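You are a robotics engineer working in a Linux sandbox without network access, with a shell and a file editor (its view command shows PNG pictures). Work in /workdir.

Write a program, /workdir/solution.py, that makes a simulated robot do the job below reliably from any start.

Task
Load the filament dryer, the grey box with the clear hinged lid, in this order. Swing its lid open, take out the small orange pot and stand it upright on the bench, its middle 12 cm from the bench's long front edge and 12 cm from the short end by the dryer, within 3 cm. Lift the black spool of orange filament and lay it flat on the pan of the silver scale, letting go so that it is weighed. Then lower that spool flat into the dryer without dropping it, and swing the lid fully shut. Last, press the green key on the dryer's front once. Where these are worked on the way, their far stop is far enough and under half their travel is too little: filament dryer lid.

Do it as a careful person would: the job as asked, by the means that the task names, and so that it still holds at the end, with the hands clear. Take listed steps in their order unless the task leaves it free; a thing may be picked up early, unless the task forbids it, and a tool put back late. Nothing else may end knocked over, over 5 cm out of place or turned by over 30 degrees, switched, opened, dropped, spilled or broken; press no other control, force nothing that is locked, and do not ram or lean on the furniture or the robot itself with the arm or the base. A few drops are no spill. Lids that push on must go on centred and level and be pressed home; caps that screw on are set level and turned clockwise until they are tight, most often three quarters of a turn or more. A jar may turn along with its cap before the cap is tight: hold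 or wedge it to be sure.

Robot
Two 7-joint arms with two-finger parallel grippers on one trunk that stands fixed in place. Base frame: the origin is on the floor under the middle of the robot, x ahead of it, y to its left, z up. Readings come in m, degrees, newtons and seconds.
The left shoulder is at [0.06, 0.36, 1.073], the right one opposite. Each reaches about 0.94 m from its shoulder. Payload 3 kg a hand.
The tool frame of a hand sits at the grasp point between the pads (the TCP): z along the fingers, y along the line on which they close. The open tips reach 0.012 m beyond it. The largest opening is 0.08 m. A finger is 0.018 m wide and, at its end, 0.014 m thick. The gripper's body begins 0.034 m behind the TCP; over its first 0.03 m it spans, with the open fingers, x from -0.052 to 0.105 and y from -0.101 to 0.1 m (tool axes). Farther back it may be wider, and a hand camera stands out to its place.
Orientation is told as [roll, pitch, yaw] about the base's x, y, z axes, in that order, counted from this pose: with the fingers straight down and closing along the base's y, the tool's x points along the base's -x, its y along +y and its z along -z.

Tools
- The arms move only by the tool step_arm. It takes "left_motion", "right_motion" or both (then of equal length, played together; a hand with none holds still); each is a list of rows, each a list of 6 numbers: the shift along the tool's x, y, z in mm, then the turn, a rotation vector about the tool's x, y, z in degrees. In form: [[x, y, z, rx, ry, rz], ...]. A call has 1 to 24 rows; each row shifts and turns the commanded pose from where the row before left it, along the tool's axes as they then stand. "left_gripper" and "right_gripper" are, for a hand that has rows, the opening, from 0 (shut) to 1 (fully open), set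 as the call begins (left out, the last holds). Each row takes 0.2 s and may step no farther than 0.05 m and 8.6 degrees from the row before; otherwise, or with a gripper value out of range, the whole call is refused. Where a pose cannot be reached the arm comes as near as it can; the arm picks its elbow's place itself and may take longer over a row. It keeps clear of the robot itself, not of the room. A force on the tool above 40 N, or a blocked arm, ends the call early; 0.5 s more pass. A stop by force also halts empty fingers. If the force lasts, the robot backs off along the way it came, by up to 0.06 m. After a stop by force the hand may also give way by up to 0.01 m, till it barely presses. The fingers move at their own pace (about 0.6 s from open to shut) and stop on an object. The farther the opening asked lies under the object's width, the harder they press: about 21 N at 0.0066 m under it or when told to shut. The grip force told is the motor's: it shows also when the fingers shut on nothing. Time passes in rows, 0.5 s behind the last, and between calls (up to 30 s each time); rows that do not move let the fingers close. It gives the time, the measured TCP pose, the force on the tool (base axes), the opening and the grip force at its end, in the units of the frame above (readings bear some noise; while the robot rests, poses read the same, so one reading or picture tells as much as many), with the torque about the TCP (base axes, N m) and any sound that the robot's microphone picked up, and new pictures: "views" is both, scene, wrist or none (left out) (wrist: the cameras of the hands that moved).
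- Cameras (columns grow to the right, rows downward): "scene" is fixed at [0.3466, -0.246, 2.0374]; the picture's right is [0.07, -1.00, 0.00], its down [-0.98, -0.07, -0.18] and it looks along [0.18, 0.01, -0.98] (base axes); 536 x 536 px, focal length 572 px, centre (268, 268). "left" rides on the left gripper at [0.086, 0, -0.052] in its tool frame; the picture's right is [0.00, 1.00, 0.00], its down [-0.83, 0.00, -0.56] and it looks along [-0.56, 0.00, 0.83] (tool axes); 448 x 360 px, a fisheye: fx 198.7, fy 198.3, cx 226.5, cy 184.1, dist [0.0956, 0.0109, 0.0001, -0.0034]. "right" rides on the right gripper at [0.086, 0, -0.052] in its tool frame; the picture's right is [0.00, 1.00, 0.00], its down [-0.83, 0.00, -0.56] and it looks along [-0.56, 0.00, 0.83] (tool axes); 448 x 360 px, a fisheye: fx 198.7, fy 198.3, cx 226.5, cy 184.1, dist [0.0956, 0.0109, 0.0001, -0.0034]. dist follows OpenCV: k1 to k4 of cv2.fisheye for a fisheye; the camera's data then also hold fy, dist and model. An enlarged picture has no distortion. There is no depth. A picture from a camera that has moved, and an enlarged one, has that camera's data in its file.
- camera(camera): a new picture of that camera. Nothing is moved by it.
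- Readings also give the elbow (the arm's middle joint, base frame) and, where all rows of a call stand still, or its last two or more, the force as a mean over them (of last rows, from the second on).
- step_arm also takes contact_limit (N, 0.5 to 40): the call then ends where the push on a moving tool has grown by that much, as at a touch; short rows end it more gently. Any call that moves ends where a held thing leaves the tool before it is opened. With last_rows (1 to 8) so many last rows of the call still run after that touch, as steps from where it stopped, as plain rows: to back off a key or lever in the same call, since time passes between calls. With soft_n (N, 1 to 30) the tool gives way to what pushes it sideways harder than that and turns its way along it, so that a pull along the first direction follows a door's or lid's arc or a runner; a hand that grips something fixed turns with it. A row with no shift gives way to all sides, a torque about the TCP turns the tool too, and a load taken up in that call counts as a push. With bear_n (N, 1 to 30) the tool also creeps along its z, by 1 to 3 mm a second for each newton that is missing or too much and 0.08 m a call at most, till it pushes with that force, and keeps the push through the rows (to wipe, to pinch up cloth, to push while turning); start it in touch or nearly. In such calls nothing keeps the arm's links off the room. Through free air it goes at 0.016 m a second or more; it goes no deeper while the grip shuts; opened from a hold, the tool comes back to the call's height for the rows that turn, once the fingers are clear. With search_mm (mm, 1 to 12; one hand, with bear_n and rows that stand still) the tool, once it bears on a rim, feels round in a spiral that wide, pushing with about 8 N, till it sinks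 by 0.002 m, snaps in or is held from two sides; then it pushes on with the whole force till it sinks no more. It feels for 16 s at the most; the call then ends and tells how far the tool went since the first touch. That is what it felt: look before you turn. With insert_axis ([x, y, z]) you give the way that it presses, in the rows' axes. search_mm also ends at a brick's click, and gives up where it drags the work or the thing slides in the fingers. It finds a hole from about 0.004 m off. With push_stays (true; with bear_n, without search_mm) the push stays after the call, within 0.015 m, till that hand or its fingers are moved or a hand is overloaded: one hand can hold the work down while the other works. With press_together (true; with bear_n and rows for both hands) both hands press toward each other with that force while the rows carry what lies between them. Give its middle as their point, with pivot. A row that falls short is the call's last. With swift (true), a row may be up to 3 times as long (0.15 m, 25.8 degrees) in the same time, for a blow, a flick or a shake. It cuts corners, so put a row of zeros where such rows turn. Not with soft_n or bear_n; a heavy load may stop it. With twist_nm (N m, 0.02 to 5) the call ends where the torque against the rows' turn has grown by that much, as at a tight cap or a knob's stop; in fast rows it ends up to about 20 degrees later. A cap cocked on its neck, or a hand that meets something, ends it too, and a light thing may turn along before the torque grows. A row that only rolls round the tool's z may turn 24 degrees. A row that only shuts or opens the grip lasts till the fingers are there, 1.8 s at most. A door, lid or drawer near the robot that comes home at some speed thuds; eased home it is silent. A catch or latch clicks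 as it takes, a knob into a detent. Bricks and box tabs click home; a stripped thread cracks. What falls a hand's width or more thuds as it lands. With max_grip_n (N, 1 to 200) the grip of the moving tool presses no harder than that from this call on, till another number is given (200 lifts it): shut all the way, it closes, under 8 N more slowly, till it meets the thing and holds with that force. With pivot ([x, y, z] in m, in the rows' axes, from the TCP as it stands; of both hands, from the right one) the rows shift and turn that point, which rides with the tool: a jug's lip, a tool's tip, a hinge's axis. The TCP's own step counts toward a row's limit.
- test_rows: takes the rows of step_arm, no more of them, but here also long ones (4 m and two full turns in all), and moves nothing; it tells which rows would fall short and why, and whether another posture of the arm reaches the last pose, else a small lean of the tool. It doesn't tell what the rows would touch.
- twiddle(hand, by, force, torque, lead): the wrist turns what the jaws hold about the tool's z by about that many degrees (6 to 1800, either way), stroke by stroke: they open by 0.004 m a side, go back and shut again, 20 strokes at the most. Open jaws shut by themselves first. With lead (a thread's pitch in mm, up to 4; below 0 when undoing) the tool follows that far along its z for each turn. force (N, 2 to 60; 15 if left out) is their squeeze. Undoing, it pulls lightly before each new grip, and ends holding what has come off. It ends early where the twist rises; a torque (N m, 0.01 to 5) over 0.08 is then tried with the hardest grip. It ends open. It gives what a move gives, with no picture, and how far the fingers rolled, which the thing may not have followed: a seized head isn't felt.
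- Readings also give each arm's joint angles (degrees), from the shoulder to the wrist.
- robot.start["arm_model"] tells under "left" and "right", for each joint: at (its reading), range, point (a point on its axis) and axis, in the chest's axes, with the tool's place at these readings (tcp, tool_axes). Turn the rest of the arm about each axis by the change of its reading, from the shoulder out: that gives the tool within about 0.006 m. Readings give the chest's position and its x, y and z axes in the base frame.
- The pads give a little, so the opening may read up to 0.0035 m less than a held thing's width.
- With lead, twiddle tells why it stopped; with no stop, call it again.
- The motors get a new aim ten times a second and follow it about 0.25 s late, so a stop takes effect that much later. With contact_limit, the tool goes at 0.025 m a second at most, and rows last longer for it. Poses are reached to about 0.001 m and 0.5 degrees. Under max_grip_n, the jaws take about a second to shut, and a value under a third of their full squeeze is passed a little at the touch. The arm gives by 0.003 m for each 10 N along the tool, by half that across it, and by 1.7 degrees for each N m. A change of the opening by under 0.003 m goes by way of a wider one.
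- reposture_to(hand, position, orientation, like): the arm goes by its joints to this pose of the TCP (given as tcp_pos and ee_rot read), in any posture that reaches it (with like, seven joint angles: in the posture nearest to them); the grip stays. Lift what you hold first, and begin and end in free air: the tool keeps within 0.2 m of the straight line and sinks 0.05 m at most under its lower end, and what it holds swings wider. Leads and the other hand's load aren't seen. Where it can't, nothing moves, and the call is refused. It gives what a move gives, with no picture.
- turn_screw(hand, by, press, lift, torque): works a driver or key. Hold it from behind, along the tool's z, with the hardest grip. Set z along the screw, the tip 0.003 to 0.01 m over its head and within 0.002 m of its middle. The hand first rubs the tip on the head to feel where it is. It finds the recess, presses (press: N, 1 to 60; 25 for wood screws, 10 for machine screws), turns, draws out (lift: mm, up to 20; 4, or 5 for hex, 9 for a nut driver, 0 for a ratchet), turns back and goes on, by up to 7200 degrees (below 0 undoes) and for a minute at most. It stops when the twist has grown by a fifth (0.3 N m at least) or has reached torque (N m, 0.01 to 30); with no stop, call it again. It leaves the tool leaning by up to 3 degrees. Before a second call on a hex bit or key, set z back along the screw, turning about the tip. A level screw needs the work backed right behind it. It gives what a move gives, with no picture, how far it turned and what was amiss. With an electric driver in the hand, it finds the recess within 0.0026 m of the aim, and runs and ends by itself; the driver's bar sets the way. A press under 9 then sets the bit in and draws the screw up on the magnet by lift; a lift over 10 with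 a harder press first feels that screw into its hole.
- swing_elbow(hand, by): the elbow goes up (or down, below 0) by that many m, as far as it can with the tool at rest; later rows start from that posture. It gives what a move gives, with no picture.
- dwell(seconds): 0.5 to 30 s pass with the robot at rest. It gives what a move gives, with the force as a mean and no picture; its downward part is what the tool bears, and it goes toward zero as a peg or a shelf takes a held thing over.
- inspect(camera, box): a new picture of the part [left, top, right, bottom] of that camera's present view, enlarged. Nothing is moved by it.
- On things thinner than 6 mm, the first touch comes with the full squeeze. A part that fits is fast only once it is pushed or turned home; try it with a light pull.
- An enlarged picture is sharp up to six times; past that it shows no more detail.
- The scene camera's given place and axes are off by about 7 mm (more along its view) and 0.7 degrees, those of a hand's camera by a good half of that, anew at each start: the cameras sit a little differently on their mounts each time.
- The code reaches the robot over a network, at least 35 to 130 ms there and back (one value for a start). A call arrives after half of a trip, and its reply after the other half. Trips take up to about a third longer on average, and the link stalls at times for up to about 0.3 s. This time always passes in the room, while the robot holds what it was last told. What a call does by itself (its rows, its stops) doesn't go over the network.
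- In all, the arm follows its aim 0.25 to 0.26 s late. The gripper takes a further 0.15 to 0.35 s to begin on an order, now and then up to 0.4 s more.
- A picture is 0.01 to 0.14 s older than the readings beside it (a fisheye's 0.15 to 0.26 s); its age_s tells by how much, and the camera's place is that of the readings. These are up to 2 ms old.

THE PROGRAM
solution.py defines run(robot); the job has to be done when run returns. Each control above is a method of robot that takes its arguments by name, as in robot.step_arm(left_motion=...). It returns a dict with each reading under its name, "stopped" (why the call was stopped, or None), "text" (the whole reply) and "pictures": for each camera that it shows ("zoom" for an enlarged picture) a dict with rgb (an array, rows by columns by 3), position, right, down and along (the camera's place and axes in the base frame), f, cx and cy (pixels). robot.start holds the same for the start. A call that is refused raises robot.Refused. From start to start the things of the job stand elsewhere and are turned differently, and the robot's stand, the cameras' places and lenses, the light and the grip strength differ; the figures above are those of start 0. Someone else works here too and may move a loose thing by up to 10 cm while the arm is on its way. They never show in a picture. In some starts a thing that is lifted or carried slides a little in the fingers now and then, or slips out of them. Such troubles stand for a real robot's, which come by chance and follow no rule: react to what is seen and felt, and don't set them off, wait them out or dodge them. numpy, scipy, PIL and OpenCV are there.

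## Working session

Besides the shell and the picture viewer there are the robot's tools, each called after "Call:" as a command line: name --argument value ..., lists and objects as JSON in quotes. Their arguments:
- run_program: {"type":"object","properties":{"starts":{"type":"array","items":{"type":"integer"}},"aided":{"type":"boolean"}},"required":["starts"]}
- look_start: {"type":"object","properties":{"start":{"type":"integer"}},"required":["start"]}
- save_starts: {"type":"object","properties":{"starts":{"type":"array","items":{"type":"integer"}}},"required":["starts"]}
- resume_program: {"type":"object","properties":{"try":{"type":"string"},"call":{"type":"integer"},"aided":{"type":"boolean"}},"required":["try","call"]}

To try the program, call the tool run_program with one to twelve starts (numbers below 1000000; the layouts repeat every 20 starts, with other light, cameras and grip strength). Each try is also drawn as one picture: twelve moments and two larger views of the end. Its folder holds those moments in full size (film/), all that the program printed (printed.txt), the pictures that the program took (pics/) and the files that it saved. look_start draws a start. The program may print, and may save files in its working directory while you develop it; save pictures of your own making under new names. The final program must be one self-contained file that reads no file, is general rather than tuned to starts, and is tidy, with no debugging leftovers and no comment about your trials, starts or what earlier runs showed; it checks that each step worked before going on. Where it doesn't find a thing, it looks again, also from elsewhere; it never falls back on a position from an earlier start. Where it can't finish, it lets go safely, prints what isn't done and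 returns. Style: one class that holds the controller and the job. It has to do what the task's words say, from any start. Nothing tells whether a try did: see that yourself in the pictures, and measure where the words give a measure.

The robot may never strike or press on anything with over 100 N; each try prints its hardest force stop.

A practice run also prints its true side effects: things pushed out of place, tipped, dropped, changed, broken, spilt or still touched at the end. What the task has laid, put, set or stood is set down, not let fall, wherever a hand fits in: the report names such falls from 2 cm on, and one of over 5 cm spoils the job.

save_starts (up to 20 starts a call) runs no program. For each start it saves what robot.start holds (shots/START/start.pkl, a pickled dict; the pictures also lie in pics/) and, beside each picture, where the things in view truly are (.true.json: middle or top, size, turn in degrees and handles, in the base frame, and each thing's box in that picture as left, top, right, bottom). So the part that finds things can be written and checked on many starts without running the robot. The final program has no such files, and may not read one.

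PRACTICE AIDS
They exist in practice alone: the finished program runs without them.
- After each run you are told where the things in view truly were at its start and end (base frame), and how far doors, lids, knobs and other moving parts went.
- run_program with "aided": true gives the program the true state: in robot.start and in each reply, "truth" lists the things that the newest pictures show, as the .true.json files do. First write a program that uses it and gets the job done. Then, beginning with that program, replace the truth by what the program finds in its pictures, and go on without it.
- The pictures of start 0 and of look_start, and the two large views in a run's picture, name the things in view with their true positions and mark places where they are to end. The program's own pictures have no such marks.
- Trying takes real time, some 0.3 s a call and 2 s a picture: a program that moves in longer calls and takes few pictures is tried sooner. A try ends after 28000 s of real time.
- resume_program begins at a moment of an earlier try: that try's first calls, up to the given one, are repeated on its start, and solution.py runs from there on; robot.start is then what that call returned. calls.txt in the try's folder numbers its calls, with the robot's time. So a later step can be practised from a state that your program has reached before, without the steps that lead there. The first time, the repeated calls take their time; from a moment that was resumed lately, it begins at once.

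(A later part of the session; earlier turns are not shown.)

```bash
cd /workdir; ls; ls runs | tail -20; wc -l src/*; cat src/a_head.py src/b_ctrl.py
```

```text
dev
pics
runs
shots
solution.py
src
start0
002_start13
003_start13
004_start13
005_start13
006_start13
007_start13
008_start13
009_start13
010_start13
011_start13
012_start13
013_start13
014_start13
   70 src/a_head.py
  146 src/b_ctrl.py
   62 src/c_aided.py
  196 src/d_job.py
   25 src/z_log.py
  499 total
"""Load the filament dryer: open it, take the pot out, weigh the spool, put it in, shut it, switch it on."""
import cv2
import numpy as np
from scipy.optimize import least_squares
from scipy.spatial.transform import Rotation

X, Y, UP = np.eye(3)
FINGERS_DOWN = np.diag([-1.0, 1.0, -1.0])

# The robot.
FULL_OPENING = 0.08
TIP = 0.012                                   # fingertips beyond the TCP
WRIST_REACH, WRIST_BACK, WRIST_SIDE = 0.719, 0.207, 0.088
CAMERA_AT = np.array([0.086, 0.0, -0.052])    # hand camera in the tool frame
CAMERA_SLANT = 34.0                           # between its view and the fingers

# The dryer. Its frame lies on the bench under the middle of the well: x along the
# hinge to the left, y to the front. The lid's frame lies on the hinge, turning with it.
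HINGE = np.array([0.0, -0.128, 0.106])
WELL_FLOOR, WELL_RIM = 0.034, 0.106
KEY = np.array([-0.072, 0.144, 0.066])
LID_SKIRT = -0.1235                           # x of the lid's right-hand skirt
LID_UPRIGHT = 84.0                            # here the hinge's friction holds the lid
HOOK_OPENING = 0.06                           # one finger under the handle, one before the box

# The other things.
POT_RADIUS, POT_HEIGHT = 0.035, 0.06
POT_FROM_EDGES = 0.12
SPOOL_RADIUS, SPOOL_HEIGHT, SPOOL_BORE = 0.1, 0.065, 0.0275
SPOOL_HOLD = (SPOOL_RADIUS + SPOOL_BORE) / 2  # TCP from its axis, one finger in the bore
PAN_HEIGHT = 0.018


class Trouble(Exception):
    """A step did not work."""


def unit(vector):
    return np.asarray(vector, float) / np.linalg.norm(vector)


def turn(axis, degrees):
    return Rotation.from_rotvec(unit(axis) * np.radians(degrees)).as_matrix()


def heading(degrees):
    return turn(UP, degrees) @ X


def bearing(vector):
    return np.degrees(np.arctan2(vector[1], vector[0]))


def level(vector):
    return np.array([vector[0], vector[1], 0.0])


def tool_axes(fingers, camera_side):
    """Axes of a tool whose fingers point one way, with its camera toward the other."""
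    z = unit(fingers)
    x = unit(camera_side - z * (camera_side @ z))
    return np.column_stack([x, np.cross(z, x), z])


def between(keys, counts):
    """Evenly spaced steps through a list of tuples, the first tuple left out."""
    keys = np.array(keys, float)
    return [a + (b - a) * (i + 1) / n for a, b, n in zip(keys, keys[1:], counts) for i in range(n)]


class DryerLoader:
    def __init__(self, robot):
        self.robot = robot
        self.now = robot.start
        self.aim = {hand: self.pose(hand) for hand in ("left", "right")}
        self.shoulder = {hand: np.add(robot.start["chest position"], model["point"][1])
                         for hand, model in robot.start["arm_model"].items()}
        self.mount_error = {hand: np.zeros(6) for hand in self.aim}
        self.bench_z = self.corner = self.dryer = self.pan = self.spool = None
        self.lid_angle = 0.0

    # ------------------------------------------------------------------ moving

    def pose(self, hand):
        axes = Rotation.from_euler("xyz", self.now[hand + "_ee_rot"], degrees=True).as_matrix()
        return np.array(self.now[hand + "_tcp_pos"], float), axes @ FINGERS_DOWN

    def opening(self, hand):
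        return self.now[hand + "_opening"]

    def spare_reach(self, hand, position, axes):
        """How much farther the arm could stretch at this pose."""
        offset = position - WRIST_BACK * axes[:, 2] - self.shoulder[hand]
        along = offset @ axes[:, 2]
        across = np.linalg.norm(offset - along * axes[:, 2])
        return WRIST_REACH - np.hypot(along, across - WRIST_SIDE)

    @staticmethod
    def steps(start, poses, stride, spin, least=1):
        """The poses that lead from start through the given ones in short steps."""
        result = []
        for position, axes in poses:
            shift = position - start[0]
            twist = Rotation.from_matrix(start[1].T @ axes).as_rotvec()
            n = int(np.ceil(max(np.linalg.norm(shift) / stride, np.degrees(np.linalg.norm(twist)) / spin, least)))
            result += [(start[0] + shift * i / n, start[1] @ Rotation.from_rotvec(twist * i / n).as_matrix())
                       for i in range(1, n + 1)]
            start = position, axes
        return result

    @staticmethod
    def rows(start, steps):
        return [[float(v) for v in (*(a[1].T @ (b[0] - a[0]) * 1000),
                                    *Rotation.from_matrix(a[1].T @ b[1]).as_rotvec(degrees=True))]
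                for a, b in zip([start] + steps, steps)]

    def play(self, plans, **options):
        """Run equally long lists of steps, one for each hand. Tells whether all of them ran."""
        for first in range(0, len(next(iter(plans.values()))), 24):
            parts = {hand: steps[first:first + 24] for hand, steps in plans.items()}
            motions = {hand + "_motion": self.rows(self.aim[hand], part) for hand, part in parts.items()}
            self.now = self.robot.step_arm(**motions, **options)
            short = "out of reach" in self.now["text"]
            if self.now["stopped"] or short:
                for hand, part in parts.items():
                    self.aim[hand] = self.nearest_step(hand, part)
                return False
            for hand, part in parts.items():
                self.aim[hand] = part[-1]
        return True

    def nearest_step(self, hand, steps):
        """Where the commanded pose lies after a call that ended early."""
        position, axes = self.pose(hand)
        if "row's line" not in self.now["text"]:
            return position, axes
        fine = self.steps(self.aim[hand], steps, 0.0005, 0.2)
        return min(fine, key=lambda step: np.linalg.norm(step[0] - position)
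                   + 0.05 * np.linalg.norm(step[1] - axes))

    def try_move(self, hand, *poses, stride=0.04, spin=7.0, opening=None, rest=0, guard=None, **options):
        """Move through the poses; with a guard, stop at a touch of that many newtons."""
        steps = self.steps(self.aim[hand], poses, stride, spin)
        if opening is not None:
            options[hand + "_gripper"] = opening / FULL_OPENING
        if guard:
            options["contact_limit"] = guard
        return self.play({hand: steps + steps[-1:] * rest}, **options)

    def move(self, hand, *poses, **options):
        if not self.try_move(hand, *poses, **options):
            raise Trouble(f"the {hand} hand was stopped ({self.now['stopped'] or 'out of reach'})")

    def move_both(self, poses, rest=0):
        n = max(len(self.steps(self.aim[hand], [pose], 0.04, 7.0)) for hand, pose in poses.items())
        plans = {hand: self.steps(self.aim[hand], [pose], 0.05, 8.0, n) + [pose] * rest
                 for hand, pose in poses.items()}
        if not self.play(plans):
            raise Trouble(f"the hands were stopped ({self.now['stopped'] or 'out of reach'})")

    def shifted(self, hand, shift):
        return self.aim[hand][0] + shift, self.aim[hand][1]

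    def settle(self, hand):
        """In free air, take out what is left between the measured and the wanted pose."""
        wanted = self.aim[hand]
        for _ in range(3):
            measured = self.pose(hand)
            if np.linalg.norm(measured[0] - wanted[0]) < 0.0008:
                break
            self.aim[hand] = measured
            self.move(hand, wanted, rest=1)

    def set_fingers(self, hand, opening, force=200):
        self.try_move(hand, self.aim[hand], opening=opening, rest=3, max_grip_n=force)
        return self.opening(hand)

    def travel(self, hand, pose, **options):
        """Bring an empty hand to a pose, passing well above what stands on the bench."""
        height = self.bench_z + 0.22
        start = self.aim[hand]
        self.move(hand, (start[0] + UP * max(0.0, height - start[0][2]), start[1]),
                  *self.swing_round(hand, start, pose, height), pose, **options)

    def swing_round(self, hand, start, end, height):
        """Poses from start to end, no lower than height, that roll the wrist the way its joint allows."""
        rolls = [self.wrist_roll(hand, pose) for pose in (start, end)]
        leans = [Rotation.from_matrix(pose[1] @ self.upright_axes(hand, pose[0], roll).T).as_rotvec()
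                 for pose, roll in zip((start, end), rolls)]
        ends = [pose[0] + UP * max(0.0, height - pose[0][2]) for pose in (start, end)]
        n = int(np.ceil(max(abs(rolls[1] - rolls[0]) / 14, np.linalg.norm(ends[1] - ends[0]) / 0.08, 1)))
        poses = []
        for t in np.linspace(0, 1, n + 1)[1:]:
            position, roll, lean = ((1 - t) * a + t * b for a, b in (ends, rolls, leans))
            poses.append((position, Rotation.from_rotvec(lean).as_matrix() @ self.upright_axes(hand, position, roll)))
        return poses

    def upright_axes(self, hand, position, roll):
        """Fingers down; at roll 0 the camera is on the shoulder's side, at 180 on the far side."""
        side = 1 if hand == "right" else -1
        return turn(UP, bearing(position - self.shoulder[hand]) + side * roll) @ FINGERS_DOWN

    def wrist_roll(self, hand, pose):
        quaternion = Rotation.from_matrix(pose[1] @ self.upright_axes(hand, pose[0], 0).T).as_quat()
        roll = 2 * np.degrees(np.arctan2(quaternion[2], quaternion[3])) * (1 if hand == "right" else -1)
        return (roll + 110) % 360 - 110

    def leaning_pose(self, hand, position, roll, lean):
        """The fingers lean away from the shoulder by so many degrees."""
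        outward = level(position - self.shoulder[hand])
        return position, turn(np.cross(outward, UP), lean) @ self.upright_axes(hand, position, roll)

    def park(self, hand):
        side = np.sign(self.shoulder[hand][1])
        self.travel(hand, self.leaning_pose(hand, self.shoulder[hand] + [0.42, 0.04 * side, 0.08], 120, 0))
```

```bash
cd /workdir; cat src/c_aided.py src/d_job.py src/z_log.py
```

```text
    def snap(self, hand):
        return self.robot.camera(camera=hand)

    def look_pose(self, hand, target, distance, roll=180, lean=CAMERA_SLANT - 10):
        _, axes = self.leaning_pose(hand, target, roll, lean)
        sight = axes @ turn(Y, -(CAMERA_SLANT - 0) - 10) @ UP
        return target - distance * sight - axes @ CAMERA_AT, axes

    def zoom(self, hand, half):
        u, v = 226, 150
        return self.robot.inspect(camera=hand, box=[u - half, v - half, u + half, v + half])

    def truth(self, reply):
        self.T.update({t["name"]: t for t in reply["truth"]})

    def survey(self):
        self.T = {}
        self.truth(self.robot.start)
        self.bench_z = 0.76
        for (x, y, z), roll, lean in [((0.48, -0.22, 0.03), 30, -10), ((0.62, -0.26, 0.0), 100, 25), ((0.66, -0.2, 0.02), 170, 10)]:
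            poses = {}
            for hand, side in (("left", -1), ("right", 1)):
                poses[hand] = self.leaning_pose(hand, np.array([x, side * y, self.shoulder[hand][2] + z]), roll, lean)
            self.move_both(poses, rest=3)
            for hand in poses:
                self.truth(self.snap(hand))
        self.truth(self.robot.camera(camera="scene"))
        self.spool = np.array(self.T["part-used orange filament spool"]["centre"]) * [1, 1, 0] + 0.76 * UP
        self.dryer = np.array(self.T["filament dryer well"]["top"]) * [1, 1, 0] + 0.76 * UP, turn(UP, 45)
        self.pan = np.array(self.T["kitchen scale pan"]["top"]), turn(UP, 45)

    def find_corner(self):
        self.corner = self.on_dryer([-0.18, 0.76, 0]), turn(UP, 45)

    def find_dryer(self):
        target = self.on_dryer([0, 0.06, 0.09])
        self.travel("right", self.look_pose("right", target, 0.3, 180, 50), rest=2, opening=FULL_OPENING)
        self.truth(self.zoom("right", 125))
        t = self.T["filament dryer well"]
        self.dryer = np.array(t["top"]) * [1, 1, 0] + 0.76 * UP, turn(UP, t["yaw"] + 180)

    def find_lid_angle(self):
        self.truth(self.snap("right"))
        return self.T["filament dryer lid"]["now"]

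    def find_pot(self, near=None):
        if near is None:
            near = self.on_dryer([0, 0.03, WELL_FLOOR])
        self.travel("right", self.look_pose("right", near + 0.05 * UP, 0.26, 180, 40), rest=2)
        self.truth(self.zoom("right", 125))
        return np.array(self.T["printed desiccant pot"]["centre"]) - 0.03 * UP

    def find_scale(self):
        self.travel("right", self.look_pose("right", self.pan[0], 0.3, 180, 44), rest=2)
        self.truth(self.zoom("right", 125))
        self.pan = np.array(self.T["kitchen scale pan"]["top"]), turn(UP, 45)

    def find_spool(self, hand):
        self.travel(hand, self.look_pose(hand, self.spool + SPOOL_HEIGHT * UP, 0.26, 150, 40), rest=2)
        self.truth(self.zoom(hand, 125))
        return np.array(self.T["part-used orange filament spool"]["centre"]) - 0.0325 * UP

    # ------------------------------------------------------------------ the lid

    def on_dryer(self, point):
        return self.dryer[0] + self.dryer[1] @ point

    def lid_frame(self, angle):
        return self.on_dryer(HINGE), self.dryer[1] @ turn(X, angle)

    def prop_pose(self, angle, x, y, z, pitch, roll, opening):
        """The lower fingertip at a point of the lid's frame, pitched toward the lid's underside.

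        Rolled by 90 degrees the lower finger is the left one, and the other passes beside the lid."""
        origin, lid = self.lid_frame(angle)
        axes = lid @ turn(X, -pitch) @ tool_axes(-Y, X) @ turn(UP, roll)
        return origin + lid @ [x, y, z] + axes @ [0, opening / 2, -TIP], axes

    def hook_pose(self, angle, y, z, pitch):
        """The upper fingertip at a point of the lid's frame under the middle of the handle."""
        return self.prop_pose(angle, 0, y, z, pitch, 0, -HOOK_OPENING)

    def lid_path(self):
        """The way from the shut to the upright lid, as stretches (opening, poses)."""
        def prop(opening, keys, counts, placed_for=None):
            return opening, [self.prop_pose(*key, placed_for or opening) for key in [keys[0]] + between(keys, counts)]

        hook = [(0, 0.227, 0.017, -45), (3, 0.226, 0.022, -44), (12, 0.221, 0.0235, -35), (38, 0.216, 0.0245, 3)]
        freed = (33, 0, 0.226, 0.0105, 33, 0)
        return [
            (HOOK_OPENING, [self.hook_pose(*key) for key in hook[:1] + between(hook, [3, 4, 10])]),
            prop(0.013, [(33, 0, 0.216, 0.007, 0, 0), (33, 0, 0.223, 0.008, 10, 0),
                         (33, 0, 0.224, 0.011, 22, 0)], [3, 3]),
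            prop(0.02, [(33, 0, 0.225, 0.011, 22, 0), freed], [3]),
            prop(0.05, [(30, 0, 0.218, 0.0105, 30, 0), (33, 0, 0.222, 0.0105, 33, 0),
                        (40, -0.1, 0.222, 0.0105, 33, 0), (40, -0.1, 0.222, 0.003, 33, 90),
                        (55, -0.1, 0.21, 0.005, 48, 90), (70, -0.1, 0.19, 0.008, 66, 90),
                        (LID_UPRIGHT, -0.1, 0.18, 0.01, 82, 90)], [1, 5, 14, 5, 5, 5]),
        ]

    def follow_lid(self, stretches):
        for opening, poses in stretches:
            if abs(self.opening("right") - opening) > 0.003:
                self.set_fingers("right", opening)
            self.move("right", *poses, guard=9)

    def open_lid(self):
        hover, before = self.hook_pose(0, 0.26, 0.06, -45), self.hook_pose(0, 0.242, 0.019, -45)
        self.travel("right", hover, opening=HOOK_OPENING)
        self.settle("right")
        self.move("right", before, guard=4)
        self.settle("right")
        self.follow_lid(self.lid_path())
        self.back_off("right", 0.07)
        self.lid_angle = self.find_lid_angle()
        if self.lid_angle < 75:
            raise Trouble("the lid does not stand open")

    def shut_lid(self):
        self.find_dryer()
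        opening = 0.04
        hold = lambda z: self.prop_pose(self.lid_angle, LID_SKIRT + opening / 2, 0.18, z, 86, 90, opening)
        self.travel("right", hold(-0.07), opening=opening, rest=2)
        self.lid_angle = self.find_lid_angle()
        self.move("right", hold(-0.015))
        self.settle("right")
        self.try_move("right", hold(0.009), guard=3)
        if not 0.001 < self.set_fingers("right", 0, force=5) < 0.01:
            raise Trouble("the fingers missed the lid's skirt")
        origin, hinge = self.on_dryer(HINGE), self.dryer[1][:, 0]
        position, axes = self.aim["right"]
        swings = [turn(hinge, -a) for a in np.linspace(0, self.lid_angle - 55, 12)[1:]]
        self.move("right", *[(origin + swing @ (position - origin), swing @ axes) for swing in swings], guard=9)
        stretches = [(opening, poses[::-1]) for opening, poses in self.lid_path()[::-1]]
        stretches[0] = stretches[0][0], stretches[0][1][10:]
        self.follow_lid(stretches)
        self.move("right", self.hook_pose(0, 0.242, 0.019, -45), guard=5)
        self.move("right", self.hook_pose(0, 0.26, 0.06, -45))
        self.find_dryer()

    def back_off(self, hand, distance):
        self.move(hand, self.shifted(hand, -distance * self.aim[hand][1][:, 2]), stride=0.02, rest=2)

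    # ------------------------------------------------------------------ the pot

    def pot_goal(self):
        return self.corner[0] + self.corner[1] @ [POT_FROM_EDGES, -POT_FROM_EDGES, 0]

    def stand_pot(self):
        hand, hold = "right", UP * (POT_HEIGHT - 0.008)
        foot = self.find_pot()
        grasp = self.leaning_pose(hand, foot + hold, 180, 12)
        self.travel(hand, (grasp[0] + 0.04 * UP, grasp[1]), opening=FULL_OPENING)
        self.settle(hand)
        self.move(hand, grasp, guard=4)
        if abs(self.set_fingers(hand, 0, force=12) - 2 * POT_RADIUS) > 0.008:
            raise Trouble("the fingers missed the pot")
        goal = self.pot_goal()
        high = grasp[0] + UP * (WELL_RIM - WELL_FLOOR + 0.02)
        clear = high + self.dryer[1][:, 1] * 0.18
        self.move(hand, (high, grasp[1]), (clear, grasp[1]), stride=0.02)
        self.move(hand, self.leaning_pose(hand, goal + hold + 0.035 * UP, 180, 12), stride=0.025)
        self.settle(hand)
        self.try_move(hand, self.shifted(hand, -0.04 * UP), guard=3, stride=0.004)
        self.set_fingers(hand, FULL_OPENING)
        self.move(hand, self.shifted(hand, 0.06 * UP), stride=0.015)
        self.find_pot(goal)

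    # ------------------------------------------------------------------ the spool

    def spool_grasp(self, hand, foot, direction, lean):
        """One finger in the bore, the other on the rim; direction is the bearing from the rim to the bore."""
        inward = heading(direction)
        camera_side = np.cross(inward, UP) * (1 if hand == "right" else -1)
        fingers = np.sin(np.radians(lean)) * camera_side - np.cos(np.radians(lean)) * UP
        return foot + UP * (SPOOL_HEIGHT - 0.002) - SPOOL_HOLD * inward, tool_axes(fingers, camera_side)

    def best_direction(self, hand, foot, lean, directions=None):
        if directions is None:
            directions = bearing(foot - self.shoulder[hand]) + np.arange(-70, 71, 5)
        reach = [min(self.spare_reach(hand, *self.spool_grasp(hand, foot + UP * lift, direction, lean))
                     for lift in (0, 0.1)) for direction in directions]
        return directions[int(np.argmax(reach))], max(reach)

    def plan_carry(self, source, target, directions=None):
        """The hand, the least lean and the two directions with which both places are in reach."""
        for lean in range(0, 31, 5):
            plans = []
            for hand in self.aim:
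                pick, spare_pick = self.best_direction(hand, source, lean)
                place, spare_place = self.best_direction(hand, target, lean, directions)
                plans.append((min(spare_pick, spare_place), hand, lean, pick, place))
            if max(plans)[0] > 0.006:
                return max(plans)[1:]
        raise Trouble("the spool cannot be carried there within the arms' reach")

    def carry_spool(self, target, clearance, directions=None):
        hand, lean, pick, place = self.plan_carry(self.spool, target, directions)
        self.park("left" if hand == "right" else "right")
        self.spool = self.find_spool(hand)
        hand, lean, pick, place = self.plan_carry(self.spool, target, directions)
        grasp = self.spool_grasp(hand, self.spool, pick, lean)
        self.travel(hand, (grasp[0] + 0.035 * UP, grasp[1]), opening=FULL_OPENING)
        self.settle(hand)
        self.snap(hand)
        self.move(hand, grasp, guard=4)
        if abs(self.set_fingers(hand, 0) - (SPOOL_RADIUS - SPOOL_BORE)) > 0.004:
            raise Trouble("the fingers missed the spool")
        height = self.bench_z + clearance
        self.move(hand, self.shifted(hand, UP * (height - self.spool[2])), stride=0.01, rest=2)
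        self.snap(hand)
        self.move(hand, self.spool_grasp(hand, level(target) + height * UP, place, lean), stride=0.02, spin=4, rest=2)
        self.settle(hand)
        self.snap(hand)
        self.try_move(hand, self.spool_grasp(hand, target - 0.008 * UP, place, lean), guard=6, stride=0.005)
        self.set_fingers(hand, FULL_OPENING)
        self.move(hand, self.shifted(hand, 0.04 * UP), stride=0.01)
        self.spool = target
        self.spool = self.find_spool(hand)

    def weigh_spool(self):
        self.find_scale()
        self.carry_spool(self.pan[0], 0.045)
        self.now = self.robot.dwell(seconds=2)

    def load_spool(self):
        diagonals = bearing(self.dryer[1][:, 0]) + 45 + np.add.outer(np.arange(4) * 90, np.arange(-15, 16, 5)).ravel()
        self.carry_spool(self.on_dryer(WELL_FLOOR * UP), WELL_RIM + 0.02, diagonals)

    # ------------------------------------------------------------------ the key

    def press_key(self):
        hand, left, front = "right", *self.dryer[1].T[:2]
        axes = turn(left, -28) @ tool_axes(-UP, front)
        touch = self.on_dryer(KEY) - axes @ [0.009, 0, TIP]
        self.travel(hand, (touch + 0.03 * UP, axes), opening=0)
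        self.settle(hand)
        self.try_move(hand, (touch - 0.008 * UP, axes), guard=8, stride=0.003)
        self.move(hand, self.shifted(hand, 0.04 * UP))
        self.set_fingers(hand, FULL_OPENING)
        self.find_dryer()

    def run(self):
        self.survey()
        self.park("left")
        self.find_corner()
        self.find_dryer()
        self.open_lid()
        self.stand_pot()
        self.weigh_spool()
        self.load_spool()
        self.shut_lid()
        self.press_key()
        self.park("right")


def run(robot):
    DryerLoader(robot).run()


import sys as _sys, json as _json
class _Spy:
    def __init__(s, r): s.r = r; s.start = r.start; s.Refused = r.Refused; s.n = 0; s.f = open('log.txt', 'w'); s.truth = []
    def __getattr__(s, name):
        fn = getattr(s.r, name)
        def call(**kw):
            out = fn(**kw); s.n += 1
            f = _sys._getframe(1); st = []
            while f and f.f_code.co_name != '<module>': st.append(f.f_code.co_name); f = f.f_back
            st = [x for x in st[::-1] if x not in ('run', 'play', 'try_move', 'move', '_run_code', '_run_module_as_main')]
            line = f"{s.n} {'>'.join(st)} {name}"
            if 'time_s' in out:
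                hs = [h for h in ('left', 'right') if h + '_motion' in kw] or ['right']
                h = hs[-1]
                extra = [x[:170] for x in out['text'].split('\n') if not x.startswith(('time_s', 'left_', 'right_', 'chest', 'left joints', 'right joints'))]
                line += f" {h[0]} t={out['time_s']} p={out[h+'_tcp_pos']} F={out[h+'_ft_force']} T={out[h+'_torque']} w={out[h+'_opening']}/{out[h+'_finger_force']} q={[round(v) for v in out[h+'_joint angles']]} {extra or ''}"
            if out.get('pictures') and 'truth' in out:
                s.truth.append((s.n, st, out['truth'])); _json.dump(s.truth, open('truth.json', 'w'))
            s.f.write(line + '\n'); s.f.flush()
            return out
        return call
def run(robot):
    DryerLoader(_Spy(robot)).run()
```

```bash
cd /workdir; cat dev/lib.py; cat dev/sheet.py; ls runs/014_start13 runs/014_start13/pics; cat runs/014_start13/printed.txt
```

```text
import numpy as np, cv2, json, pickle
from scipy.spatial.transform import Rotation as Rot
np.set_printoptions(precision=4,suppress=True,linewidth=200)
R0=np.diag([-1.,1.,-1.])
Z=np.array([0,0,1.])
def unit(v): v=np.array(v,float); return v/np.linalg.norm(v)
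def rot_of(rpy): return Rot.from_euler('xyz',rpy,degrees=True).as_matrix()@R0
def rpy_of(R): return Rot.from_matrix(R@R0.T).as_euler('xyz',degrees=True)
def Rz(a): return Rot.from_euler('z',a,degrees=True).as_matrix()
def Ry(a): return Rot.from_euler('y',a,degrees=True).as_matrix()
def Rx(a): return Rot.from_euler('x',a,degrees=True).as_matrix()
def Rax(ax,a): return Rot.from_rotvec(unit(ax)*np.radians(a)).as_matrix()
def frame(z,y):
    z=unit(z); y=unit(y-z*np.dot(y,z)); return np.column_stack([np.cross(y,z),y,z])
def project(pic,P):
    P=np.atleast_2d(P)-np.array(pic['position'])
    x=P@np.array(pic['right']);y=P@np.array(pic['down']);z=P@np.array(pic['along'])
    if pic.get('model')=='fisheye':
        r=np.hypot(x,y)+1e-12; th=np.arctan2(r,z);k=pic['dist']
        d=th*(1+k[0]*th**2+k[1]*th**4+k[2]*th**6+k[3]*th**8)
        return np.stack([pic['cx']+pic['f']*d*x/r,pic['cy']+pic['fy']*d*y/r],-1)
    return np.stack([pic['cx']+pic['f']*x/z,pic['cy']+pic['f']*y/z],-1)
class Dev:
    def __init__(s,robot):
        s.r=robot; s.last=robot.start
        s.cmd={h:s.pose(h) for h in ('left','right')}
    def pose(s,h): return np.array(s.last[h+'_tcp_pos']),rot_of(s.last[h+'_ee_rot'])
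    def rows(s,p0,R0_,p1,R1,step=0.04,ang=7):
        rv=Rot.from_matrix(R0_.T@R1).as_rotvec()
        n=max(1,int(np.ceil(max(np.linalg.norm(p1-p0)/step,np.degrees(np.linalg.norm(rv))/ang))))
        out=[];R=R0_
        for i in range(n):
            out.append([*(R.T@(p1-p0)/n*1000),*np.degrees(rv/n)])
            R=R@Rot.from_rotvec(rv/n).as_matrix()
        return [[float(v) for v in r] for r in out]
    def path(s,h,poses,step=0.04,ang=7,grip=None,hold=0,**kw):
        p0,Rc=s.cmd[h]; rows=[]
        for p,R in poses:
            if R is None:R=Rc
            p=np.array(p,float)
            rows+=s.rows(p0,Rc,p,R,step,ang); p0,Rc=p,R
        rows+=[[0]*6]*hold
        if grip is not None: kw[h+'_gripper']=grip
        s.cmd[h]=(p0,Rc)
        for i in range(0,len(rows),24):
            s.last=s.r.step_arm(**{h+'_motion':rows[i:i+24]},**kw)
            if s.last['stopped']: s.cmd[h]=s.pose(h); break
        if 'soft_n' in kw or 'bear_n' in kw: s.cmd[h]=s.pose(h)
        s.show(h,p0,Rc)
        return s.last
    def move(s,h,p,R=None,**kw): return s.path(h,[(p,R)],**kw)
    def settle(s,h,p,R=None,n=2):
        for i in range(n):
            q,Q=s.pose(h); e=np.array(p)-q
            if np.linalg.norm(e)<0.0004: break
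            c,C=s.cmd[h]
            s.move(h,c+e,C)
    def show(s,h,p=None,R=None):
        l=s.last; q,Q=s.pose(h)
        e='' if p is None else f"err {np.round((q-p)*1000,1)} {np.round(Rot.from_matrix(Q@R.T).as_rotvec(degrees=True),1)}"
        std=('time_s','left_','right_','chest','left joints','right joints')
        extra=[x for x in l['text'].split('\n') if not x.startswith(std)]
        print(h[0],'t',l['time_s'],'at',l[h+'_tcp_pos'],e,'F',l[h+'_ft_force'],'T',l[h+'_torque'],'op',l[h+'_opening'],l[h+'_finger_force'],'q',[round(v) for v in l[h+'_joint angles']],extra or '')
    def grip(s,h,g,n=1,**kw):
        s.last=s.r.step_arm(**{h+'_motion':[[0]*6]*n,h+'_gripper':g},**kw); s.show(h,*s.cmd[h]); return s.last
    def zoom(s,cam,P,half):
        pic=s.r.camera(camera=cam)['pictures'][cam]
        u,v=project(pic,P)[0]
        H_,W_=pic["rgb"].shape[:2]; u=np.clip(u,half,W_-half); v=np.clip(v,half,H_-half)
        return s.r.inspect(camera=cam,box=[int(u-half),int(v-half),int(u+half),int(v+half)])
    def truth(s,cam='scene'):
        return {t['name']:t for t in s.r.camera(camera=cam)['truth']}
def ortho(pic,centre,half,res,yaw=0):
    n=int(round(2*half/res)); g=(np.arange(n)-(n-1)/2)*res
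    ex=Rz(yaw)@np.array([1.,0,0]); ey=Rz(yaw)@np.array([0,1.,0])
    P=np.array(centre)+g[None,:,None]*ex-g[:,None,None]*ey
    uv=project(pic,P.reshape(-1,3)).reshape(n,n,2).astype(np.float32)-0.5
    return cv2.remap(pic['rgb'],uv[...,0],uv[...,1],cv2.INTER_CUBIC)
def loadpic(f):
    p=json.load(open(f+'.json')); p['rgb']=cv2.imread(f+'.png')[:,:,::-1].copy(); return p
def bp(pic,uv,z):
    d=(uv[0]-pic['cx'])/pic['f']*np.array(pic['right'])+(uv[1]-pic['cy'])/pic['f']*np.array(pic['down'])+np.array(pic['along'])
    o=np.array(pic['position']); return o+d*(z-o[2])/d[2]
import sys,cv2,numpy as np
out=sys.argv[1]; cols=int(sys.argv[2]); h=int(sys.argv[3]); fs=sys.argv[4:]
ims=[]
for f in fs:
    im=cv2.imread(f); im=cv2.resize(im,(int(im.shape[1]*h/im.shape[0]),h),interpolation=cv2.INTER_CUBIC if h>im.shape[0] else cv2.INTER_AREA)
    p=f.split('/'); cv2.putText(im,(p[1] if len(p)>2 else '')+' '+p[-1][:-4],(3,14),0,0.45,(0,255,255),1); ims.append(im)
w=max(i.shape[1] for i in ims)
ims=[np.pad(i,((0,0),(0,w-i.shape[1]),(0,0))) for i in ims]
while len(ims)%cols: ims.append(ims[0]*0)
cv2.imwrite(out,np.vstack([np.hstack(ims[i:i+cols]) for i in range(0,len(ims),cols)]))
runs/014_start13:
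calls.txt
film
film.png
log.txt
pics
printed.txt
solution.py
truth.json

runs/014_start13/pics:
000_left.json
000_left.png
000_right.json
000_right.png
000_scene.json
000_scene.png
002_left.json
002_left.png
003_right.json
003_right.png
006_left.json
006_left.png
007_right.json
007_right.png
009_left.json
009_left.png
010_right.json
010_right.png
011_scene.json
011_scene.png
015_zoom.json
015_zoom.png
039_right.json
039_right.png
042_zoom.json
042_zoom.png
062_zoom.json
062_zoom.png
065_zoom.json
065_zoom.png
068_zoom.json
068_zoom.png
073_right.json
073_right.png
078_right.json
078_right.png
084_right.json
084_right.png
090_zoom.json
090_zoom.png
095_zoom.json
095_zoom.png
101_right.json
101_right.png
106_right.json
106_right.png
112_right.json
112_right.png
118_zoom.json
118_zoom.png
120_zoom.json
120_zoom.png
123_right.json
123_right.png
147_zoom.json
147_zoom.png
157_zoom.json
157_zoom.png
```

```bash
cd /workdir; cut -c1-260 runs/014_start13/log.txt | grep -n -i "heard\|stopp\|reach\|\['" | cut -c1-330 | head -40; grep -c . runs/014_start13/log.txt; python3 dev/sheet.py /tmp/s.png 4 360 runs/014_start13/pics/0{02,03,06,07,09,10,11}_*.png runs/014_start13/pics/{015,039,042,062,065}_*.png;  python3 dev/sheet.py /tmp/s2.png 4 360 runs/014_start13/pics/{068,073,078,084,090,095,101,106,112,118,120,123,147,157}_*.png
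```

```text
45:45 stand_pot step_arm r t=90.0 p=[0.4094, -0.0277, 0.8106] F=[0.1, 0.0, 0.0] T=[0.0, -0.01, 0.04] w=0.0681/10.6 q=[21, 20, 16, 144, -41, 6, -148] ["stopped in row 11 (right hand): the force on the tool changed by as much as was asked; the commanded pose now li
68:68 weigh_spool>carry_spool step_arm r t=126.3 p=[0.7612, -0.0653, 0.8403] F=[0.4, -0.5, -8.1] T=[-0.17, 0.32, -0.01] w=0.0731/28.9 q=[13, 56, 15, 69, -15, 57, -84] ["stopped in row 8 (right hand): the force on the tool changed by as much as was asked; the comm
91:91 load_spool>carry_spool step_arm r t=169.3 p=[0.8426, -0.4317, 0.8575] F=[0.5, 0.1, -9.1] T=[0.01, 0.56, -0.03] w=0.0734/28.7 q=[-10, 60, 8, 56, -8, 64, -87] ["stopped in row 21 (right hand): the force on the tool changed by as much as was asked; the command
115:115 shut_lid>follow_lid step_arm r t=229.5 p=[0.8127, -0.3451, 0.8714] F=[-0.3, 0.2, 0.0] T=[0.01, -0.01, 0.04] w=0.0598/0.0 q=[30, 47, -32, 95, -43, 20, -175] ['heard: thud']
123:123 press_key step_arm r t=249.2 p=[0.7532, -0.3885, 0.8381] F=[0.9, -0.2, 2.0] T=[0.04, 0.0, -0.02] w=0.0/23.0 q=[51, 60, -55, 104, 51, 26, 21] ['heard: click, click', "stopped in row 13 (right hand): the force on the tool changed by as much as was asked; the
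129
```

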